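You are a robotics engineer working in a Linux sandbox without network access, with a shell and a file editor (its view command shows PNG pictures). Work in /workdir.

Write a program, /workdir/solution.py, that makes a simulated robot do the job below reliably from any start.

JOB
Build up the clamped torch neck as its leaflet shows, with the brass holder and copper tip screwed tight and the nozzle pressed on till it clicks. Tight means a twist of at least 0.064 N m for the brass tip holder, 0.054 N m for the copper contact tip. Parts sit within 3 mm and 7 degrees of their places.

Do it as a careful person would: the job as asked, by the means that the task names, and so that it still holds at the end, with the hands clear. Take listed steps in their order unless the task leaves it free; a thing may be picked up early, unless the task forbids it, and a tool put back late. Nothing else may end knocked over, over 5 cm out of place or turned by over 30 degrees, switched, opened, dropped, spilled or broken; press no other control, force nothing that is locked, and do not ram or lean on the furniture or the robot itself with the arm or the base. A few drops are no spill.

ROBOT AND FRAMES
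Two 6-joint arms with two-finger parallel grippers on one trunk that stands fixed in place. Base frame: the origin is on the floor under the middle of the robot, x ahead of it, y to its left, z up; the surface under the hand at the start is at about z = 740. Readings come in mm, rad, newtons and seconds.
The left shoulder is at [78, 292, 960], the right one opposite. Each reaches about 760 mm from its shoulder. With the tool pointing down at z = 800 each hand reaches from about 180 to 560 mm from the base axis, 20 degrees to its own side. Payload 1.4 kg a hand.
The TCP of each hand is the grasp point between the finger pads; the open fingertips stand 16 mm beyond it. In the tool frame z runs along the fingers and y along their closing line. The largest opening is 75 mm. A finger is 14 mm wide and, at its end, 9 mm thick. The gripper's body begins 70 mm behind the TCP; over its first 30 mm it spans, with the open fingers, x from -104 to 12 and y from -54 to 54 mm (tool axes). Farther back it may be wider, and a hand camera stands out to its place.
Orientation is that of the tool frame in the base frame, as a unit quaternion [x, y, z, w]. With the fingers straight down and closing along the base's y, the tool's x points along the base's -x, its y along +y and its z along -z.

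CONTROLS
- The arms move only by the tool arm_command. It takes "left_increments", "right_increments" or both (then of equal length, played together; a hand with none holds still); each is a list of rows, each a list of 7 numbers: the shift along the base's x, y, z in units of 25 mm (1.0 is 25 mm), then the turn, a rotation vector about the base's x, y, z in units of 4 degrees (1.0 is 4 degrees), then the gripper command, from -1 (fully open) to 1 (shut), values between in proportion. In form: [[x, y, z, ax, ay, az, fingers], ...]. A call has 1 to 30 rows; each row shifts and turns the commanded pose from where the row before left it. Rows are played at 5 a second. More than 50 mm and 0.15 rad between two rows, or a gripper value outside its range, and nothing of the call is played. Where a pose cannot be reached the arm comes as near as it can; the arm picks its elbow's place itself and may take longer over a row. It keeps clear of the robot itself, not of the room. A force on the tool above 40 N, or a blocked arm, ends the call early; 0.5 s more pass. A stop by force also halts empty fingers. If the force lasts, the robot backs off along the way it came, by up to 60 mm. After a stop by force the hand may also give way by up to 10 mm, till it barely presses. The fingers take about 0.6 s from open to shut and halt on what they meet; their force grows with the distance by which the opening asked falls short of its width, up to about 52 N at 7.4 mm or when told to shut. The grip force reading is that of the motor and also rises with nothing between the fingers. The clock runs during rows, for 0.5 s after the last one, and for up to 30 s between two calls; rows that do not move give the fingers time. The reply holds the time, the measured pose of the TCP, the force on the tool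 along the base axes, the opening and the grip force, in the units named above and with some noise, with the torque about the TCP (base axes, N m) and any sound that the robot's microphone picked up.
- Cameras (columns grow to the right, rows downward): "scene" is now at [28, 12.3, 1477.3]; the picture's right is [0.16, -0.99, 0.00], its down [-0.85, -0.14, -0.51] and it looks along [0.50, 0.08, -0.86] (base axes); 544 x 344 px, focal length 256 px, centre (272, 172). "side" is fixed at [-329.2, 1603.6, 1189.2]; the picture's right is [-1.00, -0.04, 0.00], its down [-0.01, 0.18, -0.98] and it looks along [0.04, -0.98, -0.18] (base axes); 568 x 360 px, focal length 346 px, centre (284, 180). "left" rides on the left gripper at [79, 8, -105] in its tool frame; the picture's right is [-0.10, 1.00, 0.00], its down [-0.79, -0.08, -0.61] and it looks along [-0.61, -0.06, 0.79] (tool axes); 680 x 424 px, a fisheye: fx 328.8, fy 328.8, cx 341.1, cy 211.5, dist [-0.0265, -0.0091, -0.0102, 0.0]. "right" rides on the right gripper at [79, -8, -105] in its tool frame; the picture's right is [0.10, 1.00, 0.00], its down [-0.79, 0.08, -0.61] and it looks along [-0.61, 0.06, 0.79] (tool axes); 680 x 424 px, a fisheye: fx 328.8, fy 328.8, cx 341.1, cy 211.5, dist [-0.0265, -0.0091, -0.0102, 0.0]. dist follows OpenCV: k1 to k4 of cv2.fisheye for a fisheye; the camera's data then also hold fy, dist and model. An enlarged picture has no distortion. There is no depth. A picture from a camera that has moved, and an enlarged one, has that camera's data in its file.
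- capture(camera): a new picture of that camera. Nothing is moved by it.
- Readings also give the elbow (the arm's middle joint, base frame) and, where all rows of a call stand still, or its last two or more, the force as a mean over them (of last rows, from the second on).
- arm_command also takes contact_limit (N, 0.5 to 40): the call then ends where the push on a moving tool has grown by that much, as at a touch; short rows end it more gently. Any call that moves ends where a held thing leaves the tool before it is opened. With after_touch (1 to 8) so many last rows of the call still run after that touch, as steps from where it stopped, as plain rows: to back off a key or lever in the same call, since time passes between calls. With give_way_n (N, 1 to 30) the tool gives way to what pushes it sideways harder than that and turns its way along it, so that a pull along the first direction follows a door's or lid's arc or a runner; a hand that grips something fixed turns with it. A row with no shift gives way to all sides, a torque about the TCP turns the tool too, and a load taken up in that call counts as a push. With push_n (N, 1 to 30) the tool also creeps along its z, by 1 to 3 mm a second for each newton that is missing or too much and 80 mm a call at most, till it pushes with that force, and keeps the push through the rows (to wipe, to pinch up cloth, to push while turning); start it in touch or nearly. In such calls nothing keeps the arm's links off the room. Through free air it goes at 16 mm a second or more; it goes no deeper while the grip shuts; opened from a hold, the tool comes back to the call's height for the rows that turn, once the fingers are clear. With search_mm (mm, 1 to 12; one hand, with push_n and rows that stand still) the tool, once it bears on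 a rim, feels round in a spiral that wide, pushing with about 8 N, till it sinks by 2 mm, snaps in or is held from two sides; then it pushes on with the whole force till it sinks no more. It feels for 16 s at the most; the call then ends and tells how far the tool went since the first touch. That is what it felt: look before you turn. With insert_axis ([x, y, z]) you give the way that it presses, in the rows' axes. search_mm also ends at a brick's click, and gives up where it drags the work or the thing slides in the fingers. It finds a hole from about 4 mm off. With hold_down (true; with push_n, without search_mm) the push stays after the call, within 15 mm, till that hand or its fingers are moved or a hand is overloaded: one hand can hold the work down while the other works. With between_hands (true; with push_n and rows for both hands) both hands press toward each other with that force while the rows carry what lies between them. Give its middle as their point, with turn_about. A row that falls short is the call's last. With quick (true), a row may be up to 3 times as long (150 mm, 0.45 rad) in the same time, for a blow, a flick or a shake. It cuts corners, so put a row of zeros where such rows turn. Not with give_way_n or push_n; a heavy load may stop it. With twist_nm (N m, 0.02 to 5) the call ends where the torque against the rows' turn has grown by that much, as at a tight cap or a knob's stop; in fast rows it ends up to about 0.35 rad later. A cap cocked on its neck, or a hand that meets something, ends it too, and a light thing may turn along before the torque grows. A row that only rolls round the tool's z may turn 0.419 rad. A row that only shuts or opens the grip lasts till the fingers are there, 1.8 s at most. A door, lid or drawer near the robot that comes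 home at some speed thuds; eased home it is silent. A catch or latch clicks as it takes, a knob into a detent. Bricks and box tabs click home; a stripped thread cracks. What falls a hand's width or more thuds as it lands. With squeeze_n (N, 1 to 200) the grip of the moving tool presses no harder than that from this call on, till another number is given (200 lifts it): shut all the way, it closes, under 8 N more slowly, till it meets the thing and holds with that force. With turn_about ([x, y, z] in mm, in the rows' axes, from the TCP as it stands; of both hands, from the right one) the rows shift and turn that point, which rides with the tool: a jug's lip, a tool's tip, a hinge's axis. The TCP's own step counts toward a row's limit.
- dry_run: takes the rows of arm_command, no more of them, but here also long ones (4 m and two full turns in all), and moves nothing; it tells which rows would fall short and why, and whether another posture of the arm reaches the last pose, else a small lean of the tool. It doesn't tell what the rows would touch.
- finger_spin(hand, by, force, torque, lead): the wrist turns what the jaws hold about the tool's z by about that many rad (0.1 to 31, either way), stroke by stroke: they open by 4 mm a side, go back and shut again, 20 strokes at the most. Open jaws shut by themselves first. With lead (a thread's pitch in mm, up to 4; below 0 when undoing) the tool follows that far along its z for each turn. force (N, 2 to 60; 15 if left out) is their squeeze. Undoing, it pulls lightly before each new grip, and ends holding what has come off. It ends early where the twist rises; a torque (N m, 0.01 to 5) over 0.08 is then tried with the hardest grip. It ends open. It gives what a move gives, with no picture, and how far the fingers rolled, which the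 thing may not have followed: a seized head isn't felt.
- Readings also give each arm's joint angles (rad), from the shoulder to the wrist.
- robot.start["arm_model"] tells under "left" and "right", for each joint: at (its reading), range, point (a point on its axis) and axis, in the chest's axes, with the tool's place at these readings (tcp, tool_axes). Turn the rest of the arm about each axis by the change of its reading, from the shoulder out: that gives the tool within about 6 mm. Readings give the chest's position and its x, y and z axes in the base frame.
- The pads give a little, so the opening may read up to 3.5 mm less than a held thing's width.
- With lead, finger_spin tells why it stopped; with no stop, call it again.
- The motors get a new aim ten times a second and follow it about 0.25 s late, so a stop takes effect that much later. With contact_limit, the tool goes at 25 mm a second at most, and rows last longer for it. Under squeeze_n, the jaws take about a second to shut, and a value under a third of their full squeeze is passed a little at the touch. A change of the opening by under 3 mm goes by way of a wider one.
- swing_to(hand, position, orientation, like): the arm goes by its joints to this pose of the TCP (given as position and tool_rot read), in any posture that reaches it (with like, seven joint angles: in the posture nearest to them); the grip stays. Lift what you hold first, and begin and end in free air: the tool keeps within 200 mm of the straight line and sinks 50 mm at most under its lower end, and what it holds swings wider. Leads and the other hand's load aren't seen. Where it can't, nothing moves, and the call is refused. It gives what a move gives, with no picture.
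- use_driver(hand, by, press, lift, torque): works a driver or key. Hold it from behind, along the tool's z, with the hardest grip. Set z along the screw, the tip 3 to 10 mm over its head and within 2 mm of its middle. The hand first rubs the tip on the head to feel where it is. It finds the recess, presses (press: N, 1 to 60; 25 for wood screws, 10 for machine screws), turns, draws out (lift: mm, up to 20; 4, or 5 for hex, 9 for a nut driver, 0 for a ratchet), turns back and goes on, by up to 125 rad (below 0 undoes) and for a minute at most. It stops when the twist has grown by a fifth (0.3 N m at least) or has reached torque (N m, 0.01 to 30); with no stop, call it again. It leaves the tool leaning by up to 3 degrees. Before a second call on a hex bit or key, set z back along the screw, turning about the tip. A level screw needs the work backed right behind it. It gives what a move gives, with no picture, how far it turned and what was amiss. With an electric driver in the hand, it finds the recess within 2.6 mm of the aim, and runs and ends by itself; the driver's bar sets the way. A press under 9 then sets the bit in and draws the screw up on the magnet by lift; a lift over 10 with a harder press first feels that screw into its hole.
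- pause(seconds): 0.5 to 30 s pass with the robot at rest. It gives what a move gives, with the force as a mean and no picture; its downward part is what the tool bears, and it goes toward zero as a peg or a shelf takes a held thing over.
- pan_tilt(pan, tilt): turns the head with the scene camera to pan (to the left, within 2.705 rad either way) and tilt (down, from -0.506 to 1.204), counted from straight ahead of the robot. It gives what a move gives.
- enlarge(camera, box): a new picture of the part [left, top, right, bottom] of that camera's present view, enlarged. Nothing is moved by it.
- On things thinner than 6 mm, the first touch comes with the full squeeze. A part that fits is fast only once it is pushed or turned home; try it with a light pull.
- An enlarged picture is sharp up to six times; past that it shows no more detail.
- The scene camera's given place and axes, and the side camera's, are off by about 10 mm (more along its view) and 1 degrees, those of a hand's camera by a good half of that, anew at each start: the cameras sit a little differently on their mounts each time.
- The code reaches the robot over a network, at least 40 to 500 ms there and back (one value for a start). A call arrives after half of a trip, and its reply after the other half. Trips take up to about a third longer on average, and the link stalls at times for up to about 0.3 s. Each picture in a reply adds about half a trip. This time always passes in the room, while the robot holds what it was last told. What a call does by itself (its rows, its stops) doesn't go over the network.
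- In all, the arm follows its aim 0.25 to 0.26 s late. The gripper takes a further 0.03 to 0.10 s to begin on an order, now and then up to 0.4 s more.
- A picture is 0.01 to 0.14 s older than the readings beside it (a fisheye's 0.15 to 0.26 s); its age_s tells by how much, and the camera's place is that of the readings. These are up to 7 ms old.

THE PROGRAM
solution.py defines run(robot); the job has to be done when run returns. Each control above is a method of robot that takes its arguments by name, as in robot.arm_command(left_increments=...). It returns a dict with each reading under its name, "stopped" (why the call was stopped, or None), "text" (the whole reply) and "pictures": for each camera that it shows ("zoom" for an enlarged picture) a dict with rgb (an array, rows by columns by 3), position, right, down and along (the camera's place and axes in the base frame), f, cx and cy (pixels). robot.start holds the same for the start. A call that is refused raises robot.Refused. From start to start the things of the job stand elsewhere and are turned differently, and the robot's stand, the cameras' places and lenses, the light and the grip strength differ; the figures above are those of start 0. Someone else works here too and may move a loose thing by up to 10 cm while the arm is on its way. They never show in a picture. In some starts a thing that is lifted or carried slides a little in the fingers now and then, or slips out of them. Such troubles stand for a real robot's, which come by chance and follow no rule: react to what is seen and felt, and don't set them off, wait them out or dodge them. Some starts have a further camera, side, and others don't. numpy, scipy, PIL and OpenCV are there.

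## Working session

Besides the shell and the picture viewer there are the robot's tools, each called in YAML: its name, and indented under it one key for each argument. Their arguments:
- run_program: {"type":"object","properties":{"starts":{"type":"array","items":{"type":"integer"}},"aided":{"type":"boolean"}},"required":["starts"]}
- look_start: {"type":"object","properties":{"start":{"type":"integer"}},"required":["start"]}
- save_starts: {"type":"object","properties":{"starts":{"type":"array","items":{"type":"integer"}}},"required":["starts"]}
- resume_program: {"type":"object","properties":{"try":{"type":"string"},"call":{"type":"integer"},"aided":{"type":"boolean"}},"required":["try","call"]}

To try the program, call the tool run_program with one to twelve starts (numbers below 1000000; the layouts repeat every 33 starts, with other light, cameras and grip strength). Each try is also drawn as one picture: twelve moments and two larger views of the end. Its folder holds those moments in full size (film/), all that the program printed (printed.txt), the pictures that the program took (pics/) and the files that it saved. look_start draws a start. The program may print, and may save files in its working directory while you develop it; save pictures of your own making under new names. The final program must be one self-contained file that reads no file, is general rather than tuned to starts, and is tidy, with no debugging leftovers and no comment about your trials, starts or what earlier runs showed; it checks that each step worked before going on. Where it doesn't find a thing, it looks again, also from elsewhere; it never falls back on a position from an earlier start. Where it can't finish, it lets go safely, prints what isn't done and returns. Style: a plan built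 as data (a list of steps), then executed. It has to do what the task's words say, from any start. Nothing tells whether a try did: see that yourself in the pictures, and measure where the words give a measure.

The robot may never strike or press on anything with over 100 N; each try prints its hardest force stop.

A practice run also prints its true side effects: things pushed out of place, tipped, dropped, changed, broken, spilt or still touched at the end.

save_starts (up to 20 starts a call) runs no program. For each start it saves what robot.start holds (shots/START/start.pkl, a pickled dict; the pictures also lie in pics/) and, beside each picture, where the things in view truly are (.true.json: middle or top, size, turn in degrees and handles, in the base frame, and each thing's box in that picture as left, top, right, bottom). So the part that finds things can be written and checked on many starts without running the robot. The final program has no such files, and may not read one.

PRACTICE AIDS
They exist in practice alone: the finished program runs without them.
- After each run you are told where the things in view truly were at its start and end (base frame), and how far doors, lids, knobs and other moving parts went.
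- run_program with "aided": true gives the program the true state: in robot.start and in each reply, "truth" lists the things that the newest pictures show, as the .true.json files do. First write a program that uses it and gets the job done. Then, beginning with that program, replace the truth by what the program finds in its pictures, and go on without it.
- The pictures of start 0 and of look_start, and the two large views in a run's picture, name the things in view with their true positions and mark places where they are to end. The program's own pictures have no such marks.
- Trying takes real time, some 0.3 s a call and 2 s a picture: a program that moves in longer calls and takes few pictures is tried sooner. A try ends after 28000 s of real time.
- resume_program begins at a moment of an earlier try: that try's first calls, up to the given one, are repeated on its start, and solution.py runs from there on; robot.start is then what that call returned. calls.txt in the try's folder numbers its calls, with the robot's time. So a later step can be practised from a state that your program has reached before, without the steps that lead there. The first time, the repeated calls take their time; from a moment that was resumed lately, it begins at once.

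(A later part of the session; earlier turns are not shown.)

```bash
cd /workdir; wc -l src/*.py; ls
```

```text
  105 src/a_geometry.py
  188 src/b_shapes.py
  154 src/c_vision.py
   89 src/d_kinematics.py
  204 src/e_bench.py
  284 src/f_arm.py
  160 src/g_calibrate.py
  115 src/h_survey.py
   75 src/i_finder.py
  166 src/j_grasp.py
  233 src/k_work.py
  173 src/l_job.py
 1946 total
__pycache__
benches.pkl
cal.py
dbg.py
dev.py
dev.sol
devrun.py
ed.py
exp.py
heads.pkl
ims.py
kin.py
last.sh
lg.sh
lib.py
mk.sh
mont.py
neckfits.pkl
o1.txt
old
pics
poses.pkl
prof
runs
shapefit.py
shots
solution.py
src
st.py
start0
t1.py
t10.py
t11.py
t12.py
t13.py
t14.py
t15.py
t16.py
t17.py
t18.py
t19.py
t2.py
t3.py
t4.py
t5.py
t6.py
t7.py
t8.new
t8.out
t8.py
t9.py
v
v.sh
vis.py
```

```bash
cd /workdir; cat o1.txt; cat t8.new | tail -30; cat t19.py; cat src/a_geometry.py src/b_shapes.py
```

```text
0 | 0.99   1   1  -0 t 0/ 0 | 0.97   0  -1  -0 t 0/ 0 | 0.75  13  -1 -11 t22/ 0 | 0.85   0   1   0 t 1/ 0 | 0.90   1   0   0 t 1/ 0 16.4s
1 | 0.99   0  -1  -0 t 0/ 0 | 0.96  -0  -3   0 t 0/ 0 | 0.86  -0   0   0 t 0/ 0 | 0.94  -0   1   0 t 0/ 0 | 0.93   1  -0   0 t 0/ 0 2.0s
2 | 0.99  -0  -0   0 t 0/ 0 | 0.93  -0   1   0 t 0/ 0 | 0.85   1  -2   0 t 0/ 0 | 0.98   1  -0   0 t 0/ 0 | 0.97   0  -2   0 t 0/ 0 8.2s
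3 | 1.00   2   0  -0 t 0/ 0 | 0.97   1  -0   0 t 0/ 0 | 0.99   1   0  -0 t 0/ 0 | 0.93   2   1  -0 t 0/ 0 | 0.91   2   0  -0 t 1/ 0 2.3s
5 | 1.00   1   0  -0 t 0/ 0 | 0.96   0  -2   0 t 0/ 0 | 0.91   1  -1   0 t 0/ 0 | 0.88  -0  -1   0 t 0/ 0 | 0.95   1  -1   0 t 0/ 0 8.8s
6 | 0.80   0  -1  -0 t44/44 | 0.97   1  -2   0 t 0/ 0 | 0.82   1  -0   0 t 0/ 0 | 0.95  -0   1   0 t 0/ 0 | 0.90   0  -0  -0 t 1/ 0 6.1s
8 | 0.58  -1  -1  -7 t 0/37 | 1.00   1  -1  -0 t 0/ 0 | 0.89   1  -2   0 t 0/ 0 | 0.93   2  -1   0 t 0/ 0 | 0.68   1  -1  -0 t91/90 42.3s
9 | 0.98   1  -1  -0 t 0/ 0 | 0.94   1  -1  -0 t 0/ 0 | 0.95   0  -2   0 t 0/ 0 | 0.89   1  -1  -0 t 0/ 0 | 0.96   1  -1   0 t 0/ 0 2.4s
10 | 0.99   0   1  -0 t 0/ 0 | 1.00   0  -1  -0 t 0/ 0 | 0.94   1   0  -0 t 0/ 0 | 0.91   0  -2   0 t 1/ 0 | 0.91   1  -2   0 t 1/ 0 6.1s
11 | 0.99   1  -1  -0 t 1/ 0 | 0.93   0   0   0 t 0/-1 | 0.89   0  -2   0 t 0/ 0 | 0.93   1  -1  -0 t 0/ 0 | 0.89   1  -1  -0 t 0/ 0 2.9s
12 | 1.00   1  -1  -0 t 1/ 0 | 0.95  -0  -1   0 t 0/ 0 | 0.91   1  -2  -0 t90/90 | 0.94   1  -2   0 t 0/ 0 | 0.93   1  -2   0 t 0/ 0 11.0s
13 | 0.99  -1  -3  -0 t 0/ 0 | 0.98   1  -2  -0 t 0/ 0 | 0.93   1  -2  -0 t 0/ 0 | 0.93  -0  -2   0 t 0/ 0 | 0.89   0  -0  -0 t 1/ 0 2.8s
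14 | 0.99   2  -1  -0 t 1/ 0 | 0.95   2  -0   0 t 0/ 0 | 0.91   0  -1   0 t 0/ 0 | 0.96   1  -1   0 t 0/ 0 | 0.91   1  -1   0 t 1/ 0 2.1s
15 | 0.98   0  -1   0 t 0/ 0 | 0.95   1  -0  -0 t 0/ 0 | 0.83  -0  -1   0 t 0/ 0 | 0.98   1   0  -0 t 0/ 0 | 0.94   1  -1  -0 t 1/ 0 3.6s
16 | 0.99   0   0  -0 t 0/ 0 | 0.73  -1   1  -0 t 0/ 0 | 0.97   1   1   0 t 0/ 0 | 0.86  -0  -0  -0 t 0/ 0 | 0.91  -0   1   0 t 0/ 0 5.3s
17 | 1.00   1  -3  -0 t 0/ 0 | 1.00  -1  -0  -0 t 0/ 0 | 0.96   0   0   0 t 0/ 0 | 0.95  -1  -2  -0 t 0/ 0 | 0.88  -1   0   0 t 1/ 0 2.2s
18 | 1.00   0   0   0 t 0/ 0 | 0.92   1   0  -0 t 0/ 0 | 0.84   0  -1  -0 t90/90 | 0.95   1  -0   0 t 0/ 0 | 0.90  -0  -2   0 t 1/ 0 3.2s
19 | 0.99   1  -1  -0 t 0/ 0 | 0.94   1  -1  -0 t 0/ 0 | 0.89   1  -1  -0 t 0/ 0 | 0.91   1  -1   0 t 1/ 0 | 0.90   1  -2  -0 t 1/ 0 5.9s
from dbg import *
import sys
ims=[]
for s in (41,45,39):
    link,b,out=load(f'runs/045_start{s}/scan.pkl',None)
    for spot,p,pose in out:
        places=spot+list(product(range(-100,101,40),range(-100,101,40),(0,)));v=View(p,pose,b.scenery(),shrink=int(sys.argv[1]));items=[]
        print(s,np.round(carry(inverse(b.neck),spot)[:2]),'f%.0f h%.0f'%(v.f,v.eye[2]-740),end=' ');F=Finder(v,b,40,5.)
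        for part in b.parts:
            m,T=F.find(part,places);there=abs(part.middle(part.pose)-spot)[:2].max()<125 and v.shows(v.project(part.middle(part.pose)))
            if T is not None and (m>.5 or there):
                print('| %s%s %.2f e%.0f'%('*'*int(there),part.name[-4:],m,np.linalg.norm(part.middle(T)-part.middle(part.pose))),end=' ');items.append((part.shape,T))
            elif there: print('| *%s none'%part.name[-4:],end=' ')
        print();v.blockers=[];ims.append(cv2.resize(np.ascontiguousarray(draw(v,items)),None,fx=.35,fy=.35,interpolation=cv2.INTER_AREA))
sheet(ims,6)
import math
from contextlib import suppress
from dataclasses import dataclass, field
from itertools import product

import cv2
import numpy as np

UP = np.array([0.0, 0.0, 1.0])
DEG = np.pi / 180


# ---------------------------------------------------------------- geometry (mm, rad; poses are 4 x 4)

def unit(v):
    v = np.asarray(v, float)
    return v / np.linalg.norm(v, axis=-1, keepdims=True)


def rotation(vector):
    x, y, z = map(float, vector)
    angle = math.hypot(x, y, z) or 1.0
    s, c = math.sin(angle) / angle, 2 * (math.sin(angle / 2) / angle) ** 2
    return np.array([[1 - c * (y * y + z * z), c * x * y - s * z, c * x * z + s * y],
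                     [c * x * y + s * z, 1 - c * (x * x + z * z), c * y * z - s * x],
                     [c * x * z - s * y, c * y * z + s * x, 1 - c * (x * x + y * y)]])


def rotvec(R):
    half = np.array([R[2, 1] - R[1, 2], R[0, 2] - R[2, 0], R[1, 0] - R[0, 1]]) / 2
    if np.trace(R) > 2.99:
        return half * (1 + half @ half / 6)
    return cv2.Rodrigues(np.ascontiguousarray(R))[0].ravel()


def swing(a, b):
    """The shortest rotation that takes direction a to direction b."""
    axis = np.cross(a, b)
    if np.linalg.norm(axis) < 1e-9:
        return np.eye(3) if np.dot(a, b) > 0 else rotation(np.pi * unit(np.cross(a, [1, 2, 3])))
    return rotation(unit(axis) * np.arctan2(np.linalg.norm(axis), np.dot(a, b)))


def frame(p=(0, 0, 0), R=None):
    T = np.eye(4)
    T[:3, 3] = p
    if R is not None:
        T[:3, :3] = R
    return T


def spun(angle, p=(0, 0, 0)):
    return frame(p, rotation(angle * UP))


def inverse(T):
    return frame(-T[:3, 3] @ T[:3, :3], T[:3, :3].T)


def carry(T, points):
    return np.asarray(points, float) @ T[:3, :3].T + T[:3, 3]


def nudged(T, step):
    """T shifted by step[:3] and turned about its own origin by the rotation vector step[3:]."""
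    return frame(T[:3, 3] + step[:3], rotation(step[3:]) @ T[:3, :3])


def difference(T, start):
    """The step that nudges start into T."""
    return np.r_[T[:3, 3] - start[:3, 3], rotvec(T[:3, :3] @ start[:3, :3].T)]


def turned(T, angle, centre, axis=UP):
    R = rotation(np.asarray(axis) * angle)
    return frame(centre - R @ centre, R) @ T


def raised(T, height):
    return frame(height * UP) @ T


def backed(T, distance):
    return T @ frame(-distance * UP)


def spread(shift, turn):
    """The covariance of a pose from standard deviations in mm and degrees."""
    return np.diag(np.r_[np.broadcast_to(shift, 3), np.broadcast_to(turn, 3) * DEG] ** 2)


def tilt_of(T):
    return np.arccos(np.clip(T[2, 2], -1, 1))


def angle_between(A, B):
    return np.arccos(np.clip(((A[:3, :3] * B[:3, :3]).sum() - 1) / 2, -1, 1))


def heading(v):
    return np.arctan2(v[1], v[0])


def wrapped(angle, period=2 * np.pi):
    return (angle + period / 2) % period - period / 2


# ---------------------------------------------------------------- shapes, with the edges a camera sees of them

def segments(pairs, step, trim=0.7):
    """Points along straight edges, and the edges' directions."""
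    points, directions = [np.zeros((0, 3))], [np.zeros((0, 3))]
    for a, b in pairs:
        a, b = np.asarray(a, float), np.asarray(b, float)
        length = np.linalg.norm(b - a)
        count = max(2, int(length / step))
        points.append(a + np.linspace(trim, length - trim, count)[:, None] * (b - a) / length)
        directions.append(np.tile((b - a) / length, (count, 1)))
    return np.vstack(points), np.vstack(directions)


def circle(r, z, step):
    count = max(16, int(2 * np.pi * r / step))
    angle = np.arange(count) * 2 * np.pi / count
    out = np.c_[np.cos(angle), np.sin(angle), np.zeros(count)]
    return out * r + z * UP, np.cross(UP, out), out


def joined(edge_sets):
    return tuple(np.vstack(column) for column in zip(*edge_sets))


def behind_convex(points, eye, normals, limits):
    """Which points are hidden by the convex solid normals . x <= limits."""
    room, rate = limits - points @ normals.T, (eye - points) @ normals.T
    at = room / np.where(abs(rate) < 1e-9, 1e-9, rate)
    enter = np.where(rate < 0, at, 0).max(1)
    return np.maximum(enter, 0) < np.where(rate >= 0, at, 1).min(1)


class Lathe:
    """A turned solid: the (r, z) corners of its section, anticlockwise, and the rims that show as lines."""
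    GRID = 0.05

    def __init__(self, section, rims=(), bevels=()):
        self.section, self.rims, self.bevels = np.array(section, float), rims, bevels
        self.low = self.section[:, 1].min() - 1
        cells = np.round((self.section - [0, self.low]) / self.GRID).astype(np.int32)
        solid = cv2.fillPoly(np.zeros(cells.max(0)[::-1] + 20, np.uint8), [cells], 1)
        self.solid = cv2.erode(solid, np.ones((5, 5), np.uint8)).astype(bool)

    def hides(self, points, eye):
        along = points[:, None] + np.geomspace(0.3, 90, 48)[:, None] * unit(eye - points)[:, None]
        row = np.clip((along[..., 2] - self.low) / self.GRID, 0, self.solid.shape[0] - 1).astype(int)
        column = np.minimum(np.hypot(along[..., 0], along[..., 1]) / self.GRID, self.solid.shape[1] - 1)
        return self.solid[row, column.astype(int)].any(1)

    def edges(self, eye, step):
        sides = np.roll(self.section, -1, 0) - self.section
        found, flanks = [], []
        for k, (r, z) in enumerate(self.section):
            dr, dz = sides[k]
            if r > 0:
                points, directions, out = circle(r, z, step)
                facing = [((out * s[1] - UP * s[0]) * (eye - points)).sum(1) > 0 for s in (sides[k - 1], sides[k])]
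                convex = sides[k - 1, 0] * dz > sides[k - 1, 1] * dr
                keep = ((facing[0] != facing[1]) & convex) | ((r, z) in self.rims)
                if (r, z) in self.bevels:
                    keep |= (eye[2] - z) * (z - self.section[:, 1].mean()) > 0
                found.append((points[keep], directions[keep]))
            cosine = (r + (eye[2] - z) * dr / dz) / max(np.hypot(*eye[:2]), 1e-6) if dz > 2 else 1
            if abs(cosine) < 0.98:
                for angle in heading(eye) + np.arccos(cosine) * np.array([-1, 1]):
                    out = np.array([np.cos(angle), np.sin(angle), 0])
                    flanks.append((out * r + UP * z, out * (r + dr) + UP * (z + dz)))
        points, directions = joined(found + [segments(flanks, step, 0.4)])
        seen = ~self.hides(points, eye)
        return points[seen], directions[seen]


class Prism:
    """A bar along z whose sides stand at even angles, this far from its axis; the first one faces x."""

    def __init__(self, sides, length, bore=None, stride=1):
        self.length, self.bore, self.stride, self.count = length, bore, stride, len(sides)
        angle = np.arange(self.count) * 2 * np.pi / self.count
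        self.faces = np.vstack([np.c_[np.cos(angle), np.sin(angle), 0 * angle], UP, -UP])
        self.limits = np.r_[sides, length, 0]
        meeting = [[k, (k + 1) % self.count, -1] for k in range(self.count)]
        self.corners = np.array([np.linalg.solve(self.faces[three], self.limits[three] - 0.07) for three in meeting])

    def hides(self, points, eye):
        return behind_convex(points, eye, self.faces, self.limits - 0.1)

    def edges(self, eye, step):
        *facing, top, bottom = self.faces @ eye > self.limits
        low, high, sides = self.corners, self.corners + (self.length - 0.15) * UP, range(self.count)
        pairs = [(low[k - 1], high[k - 1]) for k in sides if facing[k - 1] or facing[k]]
        pairs += [(high[k - 1], high[k]) for k in sides if facing[k] or top]
        pairs += [(low[k - 1], low[k]) for k in sides if facing[k] or bottom]
        holes = [circle(self.bore, z, step)[:2] for z, seen in ((self.length, top), (0, bottom)) if seen and self.bore]
        return joined([segments(pairs, step * self.stride)] + holes)


def tube(outer, bore, length, bevel):
    rims = [(r, z) for r in (outer, bore) for z in (bevel, length - bevel)]
    return Lathe([(bore + bevel, 0), (outer - bevel, 0), (outer, bevel), (outer, length - bevel),
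                  (outer - bevel, length), (bore + bevel, length), (bore, length - bevel), (bore, bevel)], bevels=rims)


class Fingers:
    """The two fingertips in the tool frame, at a given opening."""
    OUTER = (((7, 2.97, 15), (7, 7.82, -12)), ((7, 8.9, -14), (7, 16.36, -32)), ((6.5, 0.3, 16), (6.5, 2.3, 16)))
    INNER = (((6, 0, 16), (-4, 0, 16)), ((-6, -0.11, 14.5), (-30, 0.94, -9)))
    FACES = np.array([[0, -1, 0], [1, 0, 0], [0, 0, 1], [-0.7, 0, 0.71], [0, 0.96, 0.27], [0, 0, -1]])
    LIMITS = np.array([0.3, 7.8, 16.8, 15.4, 7.8, 70])

    def __init__(self, gap):
        self.half = np.array([0, gap / 2, 0])

    def hides(self, points, eye):
        return np.any([behind_convex(points * side - self.half, eye * side - self.half, self.FACES, self.LIMITS)
                       for side in ([1, 1, 1], [1, -1, 1])], 0)

    def edges(self, eye, step):
        pairs = []
        for side in (1, -1):
            lines = self.OUTER + (self.INNER if side * eye[1] < self.half[1] - 3 else ())
            pairs += [(np.array(line) + self.half) * [1, side, 1] for line in lines]
        return segments(pairs, step, 0.4)


class Plate:
    """The clamp's black foot with its white label, in the frame of the neck's top face."""
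    CENTRE, HALF, THICK = np.array([0, -70, -143.8]), np.array([34.55, 94.6]), 7.4
    LABEL = np.array([[-33, -51], [-20.25, -51], [-20.25, 51], [-33, 51]])
    BODY = (((0, -50, -79), (0, -132, -117), 24), ((0, -50, -79), (0, 0, -52), 12), ((0, -100, -135), (0, -100, -115), 20))
    WITH_NECK = BODY + (((0, 0, -52), (0, 0, 0), 15),)

    def hides(self, points, eye, rods=BODY):
        hidden = np.zeros(len(points), bool)
        sight = unit(eye - points)[:, None]
        for a, b, radius in rods:
            to_axis = np.linspace(a, b, 14)[None] - points[:, None]
            ahead = np.maximum((to_axis * sight).sum(-1, keepdims=True), 0)
            hidden |= (np.linalg.norm(to_axis - ahead * sight, axis=-1) < radius).any(1)
        return hidden

    def edges(self, eye, step):
        corners = np.c_[self.HALF * [[-1, -1], [1, -1], [1, 1], [-1, 1]], np.zeros(4)] + self.CENTRE
        label = np.c_[self.LABEL, np.full(4, self.THICK)] + self.CENTRE
        pairs = [(label[k - 1], label[k]) for k in range(4)]
        for k in range(4):
            facing = np.cross(corners[k] - corners[k - 1], UP) @ (eye - corners[k]) > 0
            lift = UP * (0.35 if facing else self.THICK - 0.35)
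            pairs.append((corners[k - 1] + lift, corners[k] + lift))
        points, directions = segments(pairs, 3 * step, 1.5)
        seen = ~self.hides(points, eye, self.WITH_NECK)
        return points[seen], directions[seen]


class Stack:
    """Shapes fixed to one another, as (shape, pose); only the edges of the first few may count."""

    def __init__(self, members, shown=None):
        self.members, self.shown = [(shape, pose, inverse(pose)) for shape, pose in members], shown

    def hides(self, points, eye, skip=None):
        return np.any([shape.hides(carry(back, points), carry(back, eye)) & (shape is not skip)
                       for shape, _, back in self.members], 0)

    def edges(self, eye, step):
        found = []
        for shape, pose, back in self.members[:self.shown]:
            points, directions = shape.edges(carry(back, eye), step)
            points, directions = carry(pose, points), directions @ pose[:3, :3].T
            seen = ~self.hides(points, eye, shape) if len(self.members) > 1 else slice(None)
            found.append((points[seen], directions[seen]))
        return joined(found)


PLATE = Plate()
BOARD = Prism([160, 28, 160, 28], 12, stride=4)
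STAND = Prism([122, 440, 122, 440], 64)
NECK = Lathe([(0, -37.4), (12.87, -37.4), (13.45, -36.82), (13.45, -28.68), (12.87, -28.1), (9.8, -28.1), (9.8, -9.93),
              (9.95, -9.92), (9.95, -7.45), (9.8, -7.44), (9.8, -1.22), (8.58, 0), (2.7, 0), (2.7, 6.4), (2.08, 7.85),
              (0, 7.85)], [(9.8, -28.1), (9.95, -9.92), (9.95, -7.45)])
RING = tube(14.6, 10.43, 11.9, 0.56)
HOLDER = Prism([6] * 6, 26, bore=3.38)
DIFFUSER = tube(9.78, 7.45, 24, 0.52)
TIP = Lathe([(0, 0), (2, 0), (2.87, 1.35), (2.87, 8.1), (4.95, 8.1), (4.95, 26), (3.15, 33.3), (2.55, 34), (0, 34)])
NOZZLE = Lathe([(10.6, 0), (12.8, 0), (13.5, 0.7), (13.5, 5.4), (13.6, 5.5), (13.6, 15.5), (13.5, 15.6), (13.5, 54),
                (10.2, 76), (7.9, 76), (10.6, 54)], [(13.6, 5.5), (13.6, 15.5), (10.2, 76), (7.9, 76)])
```

```bash
cd /workdir; cat src/c_vision.py src/d_kinematics.py src/e_bench.py
```

```text
# ---------------------------------------------------------------- fitting shapes to pictures

def camera_pose(picture):
    u, _, vt = np.linalg.svd(np.array([picture["right"], picture["down"], picture["along"]], float).T)
    return frame(picture["position"], u @ vt)


class View:
    """An undistorted picture, the pose of its camera, and the things in it that may hide others."""

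    def __init__(self, picture, pose, blockers=(), shrink=3):
        self.rgb, self.pose, self.blockers, self.shrink = np.asarray(picture["rgb"]), pose, list(blockers), shrink
        self.f, self.centre = picture["f"], np.array([picture["cx"], picture["cy"]]) - 0.5
        smooth = cv2.GaussianBlur(self.rgb.astype(np.float32), (0, 0), 1.0)
        self.level = cv2.GaussianBlur(smooth.mean(-1), (0, 0), 3) + 25
        self.gradient = [cv2.Sobel(smooth, -1, 1 - k, k) / 8 for k in (0, 1)]
        self.small = cv2.resize(self.rgb.astype(np.float32), None, fx=1 / shrink, fy=1 / shrink,
                                interpolation=cv2.INTER_AREA)
        gx, gy = (cv2.Sobel(np.log(self.small + 25), -1, 1 - k, k) / 8 for k in (0, 1))
        xx, yy, xy = (gx * gx).sum(-1), (gy * gy).sum(-1), (gx * gy).sum(-1)
        self.field = (np.dstack([xx - yy, 2 * xy]) / (xx + yy + 0.02 ** 2)[..., None]).astype(np.float32)

    @property
    def eye(self):
        return self.pose[:3, 3]

    def project(self, points):
        local = (points - self.eye) @ self.pose[:3, :3]
        return self.centre + self.f * local[..., :2] / local[..., 2:]

    def ray(self, pixels):
        flat = (np.asarray(pixels, float) - self.centre) / self.f
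        return unit(np.concatenate([flat, np.ones(flat.shape[:-1] + (1,))], -1) @ self.pose[:3, :3].T)

    def shows(self, pixels, border=4):
        return ((pixels > border) & (pixels < np.array(self.rgb.shape[1::-1]) - border)).all(-1)

    def outline(self, shape, pose, step=0.6, whole=False, hidden=False):
        """The visible edge points of a shape: in space, in the picture, and their normals in the picture."""
        points, directions = shape.edges(carry(inverse(pose), self.eye), step)
        points, directions = carry(pose, points), directions @ pose[:3, :3].T
        keep = np.ones(len(points), bool) if whole else self.shows(self.project(points))
        for blocker, place in self.blockers:
            if blocker is not shape and not hidden:
                back = inverse(place)
                keep &= ~blocker.hides(carry(back, points), carry(back, self.eye))
        points, directions = points[keep], directions[keep]
        pixels = self.project(points)
        along = unit(self.project(points + 0.01 * directions) - pixels)
        return points, pixels, along[:, ::-1] * [-1, 1]

    def edges_near(self, pixels, normals, reach, most=5):
        """The picture's edges along each point's normal: their distances, and how clear they are (0 to 1)."""
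        offsets = np.arange(-reach - 0.5, reach + 0.51, 0.5)
        across = 0
        for aside in (-1.5, 0, 1.5):
            at = pixels[:, None] + offsets[:, None] * normals[:, None] + aside * (normals[:, ::-1] * [1, -1])[:, None]
            across = across + sum(cv2.remap(self.gradient[k], at.astype(np.float32), None, cv2.INTER_LINEAR)
                                  * normals[:, k, None, None] for k in (0, 1)) / 3
        strength = np.linalg.norm(across, axis=-1)
        left, middle, right = strength[:, :-2], strength[:, 1:-1], strength[:, 2:]
        level = cv2.remap(self.level, at.astype(np.float32), None, cv2.INTER_LINEAR, borderValue=255)
        peaks = middle * ((middle >= left) & (middle > right)) / level[:, 1:-1]
        distance = offsets[1:-1] + 0.5 * np.clip(0.5 * (left - right) / np.minimum(left - 2 * middle + right, -1e-9), -1, 1)
        best = np.argsort(-peaks, axis=1)[:, :most]
        return np.take_along_axis(distance, best, 1), np.clip((np.take_along_axis(peaks, best, 1) - 0.006) / 0.02, 0, 1)


class Fit:
    """The pose at which shapes lie best on the edges in some views, given a prior pose and its covariance."""
    PIXEL_ERROR = 2.5
    THOROUGH, QUICK = ((14, 160), (9, 160), (4, 30), (2.5, 1)), ((12, 40), (5, 10))

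    def __init__(self, pairs, prior, covariance, start=None, rounds=THOROUGH):
        self.prior, self.stiffness = prior, np.linalg.inv(covariance)
        self.pose, self.score, self.count = prior if start is None else start, 0.0, 0
        self.information, self.random = np.zeros((6, 6)), np.random.default_rng(0)
        for reach, tries in rounds:
            found = [self.measure(view, shape, reach) for view, shape in pairs]
            found = [edges for edges in found if edges is not None]
            if sum(len(edges[0]) for edges in found) < 12:
                self.score = 0.0
                return
            self.improve(*(np.concatenate(column) for column in zip(*found)), reach, tries)

    def measure(self, view, shape, reach):
        points, pixels, normals = view.outline(shape, self.pose)
        if len(points):
            motions = list(np.eye(3)) + [np.cross(axis, points - self.pose[:3, 3]) for axis in np.eye(3)]
            slopes = [((view.project(points + 1e-4 * m) - pixels) * normals).sum(1) * 1e4 for m in motions]
            return np.array(slopes).T, *view.edges_near(pixels, normals, reach), self.crowd(view, points, pixels)

    @staticmethod
    def crowd(view, points, pixels):
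        """How many edge points share each one's spot in the picture; together they count as one."""
        spots = (pixels @ [1, 1j] * np.linalg.norm(points[0] - view.eye) / view.f / 0.6).astype(np.complex64)
        return np.maximum(1 - abs(spots[:, None] - spots), 0).sum(1)

    def improve(self, slopes, distance, clarity, crowd, reach, tries):
        """Pulls many scattered poses to the edges nearest them, and keeps the one that ends best."""
        self.count, stride = len(slopes), -(-len(slopes) // 160) if tries > 1 else 1
        slopes, distance, clarity, crowd = (column[::stride] for column in (slopes, distance, clarity, crowd))
        to_prior, worth = difference(self.prior, self.pose), stride / self.PIXEL_ERROR ** 2
        scatter = np.linalg.inv(slopes.T @ slopes / len(slopes) * (5 / reach) ** 2 + self.stiffness)
        steps = self.random.normal(size=(tries, 6)) @ np.linalg.cholesky(scatter).T * np.linspace(0, 1.3, tries)[:, None]
        products = (slopes[:, :, None] * slopes[:, None]).reshape(-1, 36)
        for width in np.geomspace(0.3 * reach + 0.5, 0.9, 8):
            miss = (distance.T[:, None] - steps @ slopes.T).astype(np.float32)
            trust = clarity.T[:, None].astype(np.float32) / (1 + (miss / np.float32(width)) ** 2) ** 2
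            trust *= trust.max(0) / (trust.sum(0) + 1e-6) * worth
            information = (trust.sum(0) @ products).reshape(-1, 6, 6)
            pull = (trust * miss).sum(0) @ slopes + (to_prior - steps) @ self.stiffness
            steps = steps + np.linalg.solve(information + self.stiffness, pull[..., None])[..., 0]
        miss = distance.T[:, None] - steps @ slopes.T
        agreement = (clarity.T[:, None] * np.exp(-(miss / 1.2) ** 2)).max(0).sum(1)
        best = np.argmax(agreement * worth - 0.5 * (((steps - to_prior) @ self.stiffness) * (steps - to_prior)).sum(1))
        self.pose, self.information = nudged(self.pose, steps[best]), information[best]
        self.score = float(np.average((clarity.T * (abs(miss[:, best]) < 1.2)).max(0), weights=1 / crowd))


def candidates(view, shape, poses, radius):
    """Slides the outline of each pose over the picture; gives (match, moved pose), the best first."""
    found = []
    for pose in poses:
        distance = np.linalg.norm(pose[:3, 3] - view.eye)
        margin = int(radius * view.f / distance / view.shrink) + 1
        _, pixels, normals = view.outline(shape, pose, 1.0, whole=True, hidden=radius > 10)
        if len(pixels) < 12:
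            continue
        cells = np.round((pixels + 0.5) / view.shrink - 0.5).astype(int)
        low, size = cells.min(0), np.ptp(cells, axis=0) + 1
        if size.max() > 600:
            continue
        template = np.zeros((size[1], size[0], 2), np.float32)
        np.add.at(template, tuple((cells - low).T[::-1]),
                  np.c_[normals[:, 0] ** 2 - normals[:, 1] ** 2, 2 * normals[:, 0] * normals[:, 1]])
        window = cv2.warpAffine(view.field, np.c_[np.eye(2), margin - low], tuple(int(n) for n in size + 2 * margin))
        _, match, _, place = cv2.minMaxLoc(cv2.matchTemplate(window, template, cv2.TM_CCORR) / len(pixels))
        sight = view.ray(view.project(pose[:3, 3]) + (np.array(place) - margin) * view.shrink)
        found.append((match, frame(view.eye + sight * distance, pose[:3, :3])))
    return sorted(found, key=lambda item: -item[0])


def locate(view, shape, prior, covariance, radius, attitudes=(np.eye(3),)):
    """Finds a shape that may be off its prior pose by up to radius, and fits it."""
    sight = prior[:3, 3] - view.eye
    steps = int(radius / (0.025 * np.linalg.norm(sight)) + 0.8)
    poses = [frame(view.eye + sight * 1.025 ** k, prior[:3, :3] @ R) for k in range(-steps, steps + 1) for R in attitudes]
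    starts = [pose for _, pose in candidates(view, shape, poses, radius)[:4]] or [prior]
    fits = [Fit([(view, shape)], frame(prior[:3, 3], pose[:3, :3]), covariance, pose, Fit.QUICK) for pose in starts]
    best = max(fits, key=lambda fit: fit.score)
    return Fit([(view, shape)], best.prior, covariance, best.pose)


# ---------------------------------------------------------------- the arms' kinematics

LIMITS = np.array([[-2.583, 3.019], [-1.535, 2.059], [0.035, 3.054], [-1.535, 1.535], [0.035, 3.106], [-2.059, 2.059]])
LINKS = np.array([[20, 0, 0], [0, 0, 264], [245, 0, 60], [0, 0, -74], [0, 0, 0], [-44, 0, -166.3]])
HOME = np.array([0, 0, 90, 90, 90, 0]) * DEG
STRAIGHT_ELBOW = np.arctan2(60, 245)
FINGERS_DOWN = np.diag([-1.0, 1.0, -1.0])
SHOULDER_PLAY = 0.12 * DEG
STIFFNESS = np.array([360e3, 360e3, 360e3, 18e3, 11e3, 9e3])    # N mm for a radian


def leaning(yaw, lean):
    """Fingers pointing down and, by lean, towards the heading yaw; the closing line is level."""
    return rotation(yaw * UP) @ rotation([0, -lean, 0]) @ FINGERS_DOWN


class Chain:
    """One arm's links, each with a small unknown shift and turn that is learnt from looks at the neck."""

    def __init__(self, side):
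        self.sign = 1 if side == "right" else -1
        self.shoulder = np.array([60, -300.0 * self.sign, 960])
        self.axes = np.array([[0, 0, 1], [0, 1, 0], [0, 1, 0], [0, 1, 0], [-1, 0, 0], [0, 0, -1]], float)
        self.axes[[0, 4, 5]] *= self.sign
        self.errors = np.zeros((7, 6))
        self.doubt = np.tile([5, 5, 5, 0.5 * DEG, 0.5 * DEG, 0.5 * DEG], (7, 1))
        self.doubt[:6, 3:] += 2.5 * DEG * abs(self.axes)
        self.doubt[0, :3], self.doubt[6] = 20, [8, 8, 8, DEG, DEG, DEG]

    def frames(self, q, errors=None):
        """The frame before each joint, and last the tool frame."""
        p, R, frames = self.shoulder, np.eye(3), []
        for k in range(7):
            if errors is not None:
                p, R = p + R @ errors[k, :3], R @ rotation(errors[k, 3:])
            frames.append(frame(p, R if k < 6 else R @ FINGERS_DOWN))
            if k < 6:
                R = R @ rotation(self.axes[k] * (q[k] - HOME[k]))
                p = p + R @ LINKS[k]
        return frames

    def correction(self, q, slack=0.0):
        """What takes a pose as the motors read it to where it truly is."""
        true_q = q - [SHOULDER_PLAY * slack, 0, 0, 0, 0, 0]
        return self.frames(true_q, self.errors)[6] @ inverse(self.frames(q)[6])

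    def slopes(self, q, point):
        """How a pose at point, riding on the tool, moves with each link error."""
        frames, columns = self.frames(q, self.errors), []
        frames[6] = frames[6] @ frame(R=FINGERS_DOWN)
        for T in frames:
            R = T[:3, :3]
            columns.append(np.block([[R, np.cross(R.T, point - T[:3, 3]).T], [np.zeros((3, 3)), R]]))
        return np.hstack(columns)

    def give(self, q, force):
        """How far the joints yield to a force on the tool."""
        *frames, tool = self.frames(q)
        torques = [T[:3, :3] @ axis @ np.cross(tool[:3, 3] - T[:3, 3], force) for T, axis in zip(frames, self.axes)]
        return np.array(torques) / STIFFNESS

    def joints(self, T):
        """The joint angles for a pose as the motors read it; beyond reach the elbow's angle falls below straight."""
        wrist = carry(T, [-44, 0, -166.3]) - self.shoulder
        back = rotation(-heading(wrist) * UP)
        hand = back @ T[:3, :3] @ FINGERS_DOWN
        pitch, roll = np.arctan2(hand[0, 2], hand[2, 2]), np.arcsin(np.clip(-hand[1, 2], -1, 1))
        spin = heading((rotation([-roll, 0, 0]) @ rotation([0, -pitch, 0]) @ hand)[:, 0])
        out, up = np.hypot(*wrist[:2]) - 20 + 74 * np.sin(pitch), wrist[2] + 74 * np.cos(pitch)
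        span, upper, fore = np.hypot(out, up), LINKS[1, 2], np.linalg.norm(LINKS[2])
        lift = np.arctan2(out, up) - np.arccos(np.clip((span ** 2 + upper ** 2 - fore ** 2) / (2 * span * upper), -1, 1))
        droop = STRAIGHT_ELBOW - np.arctan2(up - upper * np.cos(lift), out - upper * np.sin(lift))
        elbow = droop - lift + np.pi / 2 - max(0, span - upper - fore) / 100
        return np.array([self.sign * heading(wrist), lift, elbow, pitch - droop + np.pi / 2,
                         np.pi / 2 - self.sign * roll, -self.sign * spin])

    def solve(self, T, slack=0.0, rounds=4):
        """The joint angles and the motors' pose that put the tool truly at T."""
        aim = T
        for _ in range(rounds):
            aim = inverse(self.correction(self.joints(aim), slack)) @ T
        return self.joints(aim), aim


def headroom(q):
    """How far the joints are from their stops, and the elbow from straight, in rad."""
    return min((q - LIMITS[:, 0]).min(), (LIMITS[:, 1] - q).min(), (q[2] - STRAIGHT_ELBOW - 0.2) / 2)


# ---------------------------------------------------------------- the parts, the bench, and what a hand must keep clear of

TABLE, NECK_HEIGHT = 740.0, 143.0
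FINGER_SPHERES = 64     # how many of a hand's spheres come before those of its body


class Trouble(Exception):
    """A step did not work out."""


class NoWay(Trouble):
    """An arm cannot get there; it has not moved."""


def lying(towards, tilt=np.pi / 2):
    """The attitude of a part that is tipped over towards a heading."""
    return rotation(towards * UP) @ rotation([0, tilt, 0])


@dataclass(eq=False)
class Part:
    """A part of the torch. Its frame sits in the middle of its foot, with z along its axis."""
    name: str
    shape: object
    width: float
    length: float
    band: tuple         # the stretch of its length that has the full width
    low: float          # how far over its foot the fingertips grip it best
    tint: tuple         # log(red / green) and log(green / blue) against the table's grey
    reversible: bool    # whether it looks the same with either end down
    mouth: float        # where its foot meets what it goes on; this and the next are heights over the neck's top face
    loose: float        # where it comes to rest by its own weight
    seat: float         # where it ends
    way: tuple          # how its foot goes on, as (mm forwards, mm over the mouth, degrees leaning back)
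    pose: np.ndarray = None     # where it was last seen; None while it is held or lost
    lifted: bool = False
    mounted: bool = False
    end_known: bool = False     # whether it has turned out that only this end of it will do as its foot
    tried: list = field(default_factory=list)   # hand poses with which it has been fetched
    letdowns: list = field(default_factory=list)    # places where it seemed to be but could not be had

    @property
    def radius(self):
        return self.width / 2 / (np.cos(30 * DEG) if self.shape is HOLDER else 1)

    def middle(self, pose):
        return carry(pose, [0, 0, self.length / 2])

    def about(self, middle, R):
        """The pose with this middle and attitude."""
        return frame(middle - R[:, 2] * self.length / 2, R)

    def end_for_end(self, pose):
        return pose @ frame(self.length * UP, FINGERS_DOWN)

    def lose(self):
        self.letdowns.append(self.middle(self.pose))
        self.pose = None

    def ends(self, pose):
        return carry(pose, [[0, 0, 0], [0, 0, self.length]])

    def skin(self, depth=0.0):
        """Points just under the outer surface."""
        rim = circle(1, 0, 1)[2] * (self.width / 2 - depth)
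        return np.vstack([rim + z * UP for z in np.linspace(self.band[0] + depth, self.band[1] - depth, 4)])

    def spheres(self):
        size = min(self.radius, self.length / 2, 6.0)
        rim = circle(1, 0, 1)[2][::2] * (self.radius - size)
        heights = np.linspace(size, self.length - size, int(self.length / 10) + 2)
        return np.array([np.r_[p + z * UP, size] for z in heights for p in rim])

    def depth(self, R):
        """How far its lowest point is below its middle, in this attitude."""
        return -((np.vstack([self.skin(), self.ends(frame())]) - self.length / 2 * UP) @ R[2]).min()

    def level(self, R):
        """The attitude made exactly upright, or exactly lying with x downwards, if it nearly is."""
        axis = R[:, 2]
        if abs(axis[2]) < 0.1:
            return lying(heading(axis))
        return swing(axis, np.sign(axis[2]) * UP) @ R if abs(axis[2]) > 0.99 else R

    def spins(self):
        """Turns about its axis that change its outline."""
        return [rotation(a * DEG * UP) for a in ((0, 20, -20) if self.shape is HOLDER else (0,))]

    def attitudes(self, tilt):
        """The ways in which it can rest with its axis at this angle from upright."""
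        if tilt in (0, 180):
            return [rotation([tilt * DEG, 0, 0]) @ R for R in self.spins()]
        headings = range(0, 180 if tilt == 90 and self.reversible else 360, 15 if tilt == 90 else 24)
        return [lying(a * DEG, tilt * DEG) for a in headings]


def hand_spheres(gap, sign):
    """Spheres (x, y, z, radius) that fill the fingers, the gripper's body and its camera, in the tool frame."""
    spheres = []
    for z, r in ((14.5, 1.6), (11, 2), (7, 2.4), (2, 2.9), (-4, 3.4), (-12, 4.3), (-22, 6.2), (-34, 8.5), (-47, 11), (-60, 13)):
        far = -88 if z == -60 else 1.03 * z - 21.5 + 1.4 * r
        spheres += [(x, side * (gap / 2 + r), z, r) for x in np.linspace(7 - r, far, 4) for side in (1, -1)]
    spheres += [(x, y, z, 19) for x in np.linspace(-88, -4, 5) for y in np.linspace(-38, 38, 4) for z in (-86, -112)]
    spheres += [(84, -8 * sign, -112, 24), (55, -4 * sign, -122, 18), (25, 0, -125, 22), (-44, 0, -160, 48)]
    return np.array(spheres, float)


def placed(spheres, pose):
    return np.c_[carry(pose, spheres[:, :3]), spheres[:, 3]]


def outside(beyond):
    return np.linalg.norm(np.maximum(beyond, 0), axis=1) + np.minimum(beyond.max(1), 0)


def to_box(points, middle, half):
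    return outside(abs(points - middle) - half)


def to_cylinder(points, radius, low, high):
    x, y, z = points.T
    return outside(np.c_[np.hypot(x, y) - radius, np.maximum(low - z, z - high)])


def to_rod(points, a, b, radius):
    a, along = np.array(a), np.subtract(b, a)
    nearest = a + np.clip((points - a) @ along / (along @ along), 0, 1)[:, None] * along
    return np.linalg.norm(points - nearest, axis=1) - radius


class Bench:
    """What is known of the bench: the neck's frame (x towards the leaflet), the peg board and the parts."""
    PEGS = ((-125, 8.7, 26), (0, 8.5, 18), (60, 6, 20), (125, 2.7, 18))
    ROBOT_STAND = frame([50, 0, 798])
    LEADS = ((-120, -700, -143), (125, 394, 22))

    def __init__(self, parts):
        self.parts, self.neck, self.board = parts, None, None

    @property
    def top(self):
        return self.neck[:3, 3]

    @property
    def summit(self):
        """How high the neck's stud, or the highest part on it, stands over its top face."""
        return max([8.0] + [part.loose + part.length for part in self.parts if part.mounted])

    def spots(self, xs, ys):
        """Points on the table, from distances behind the neck and to its left."""
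        return carry(self.neck, [[x, y, -NECK_HEIGHT] for x in xs for y in ys])

    def stack(self, shown=None):
        """The neck with the parts that are on it."""
        return Stack([(NECK, frame())] + [(part.shape, inverse(self.neck) @ part.pose)
                                          for part in self.parts if part.mounted], shown)

    def scenery(self, neck=True):
        """Everything known that can hide something, as (shape, pose)."""
        things = [(PLATE, self.neck), (NECK, self.neck)] * neck + [(BOARD, self.board)]
        things += [(part.shape, part.pose) for part in self.parts if neck or not part.mounted]
        return [thing for thing in things if thing[1] is not None]

    def hidden(self, part, pose, eye):
        """The share of a part that other things hide from an eye."""
        things = Stack(self.scenery() + [(STAND, self.ROBOT_STAND)])
        return things.hides(carry(pose, part.skin(1.0)[::3]), eye, skip=part.shape).mean()

    def floor(self, point, R):
        """The height of what a part stands on that has its middle over this point; a leaning one reaches the table."""
        if 0.1 < abs(R[2, 2]) < 0.97:
            return TABLE
        if self.board is not None and (abs(carry(inverse(self.board), point)[:2]) < BOARD.limits[:2]).all():
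            return TABLE + BOARD.length
        return TABLE + Plate.THICK * (abs(carry(inverse(self.neck), point) - Plate.CENTRE)[:2] < Plate.HALF).all()

    def distances(self, points, ignore=()):
        """The distance of each point from the nearest solid thing other than the table."""
        local = carry(inverse(self.neck), points)
        found = [to_box(points, carry(self.ROBOT_STAND, STAND.length / 2 * UP), STAND.limits[[0, 1, 4]] / [1, 1, 2]),
                 to_box(local, *self.LEADS), to_box(local, Plate.CENTRE + 5 * UP, np.r_[Plate.HALF, 5])]
        found += [to_rod(local, *rod) for rod in Plate.BODY]
        if NECK not in ignore:
            found += [to_cylinder(local, r, -52, top) for r, top in ((13.5, -28), (10, 0), (3, 8))]
        if self.board is not None:
            local = carry(inverse(self.board), points)
            found.append(to_box(local, 0, BOARD.limits[[0, 1, 4]]))
            found += [to_cylinder(local - [x, 0, 0], r, 0, top) for x, r, top in self.PEGS]
        found += [to_cylinder(carry(inverse(part.pose), points), part.radius, 0, part.length)
                  for part in self.parts if part.pose is not None and part.shape not in ignore]
        return np.min(found, 0) - 0.8

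    def clearance(self, spheres, ignore=()):
        return (np.minimum(self.distances(spheres[:, :3], ignore), spheres[:, 2] - TABLE) - spheres[:, 3]).min()

    def intrusion(self, spheres):
        """How deep spheres reach into the bench's back row, where the leaflet and the welding sets stand."""
        x, y, z = carry(inverse(self.neck), spheres[:, :3]).T
        height, r = z + NECK_HEIGHT, spheres[:, 3]
        leaflet = np.min([x - 35 - 0.45 * height, 275 - height, 240 - y], 0) + r
        welders = np.min([x - 20, -240 - y, 320 - height], 0) + r
        return max(0.0, leaflet.max(), welders.max())
```

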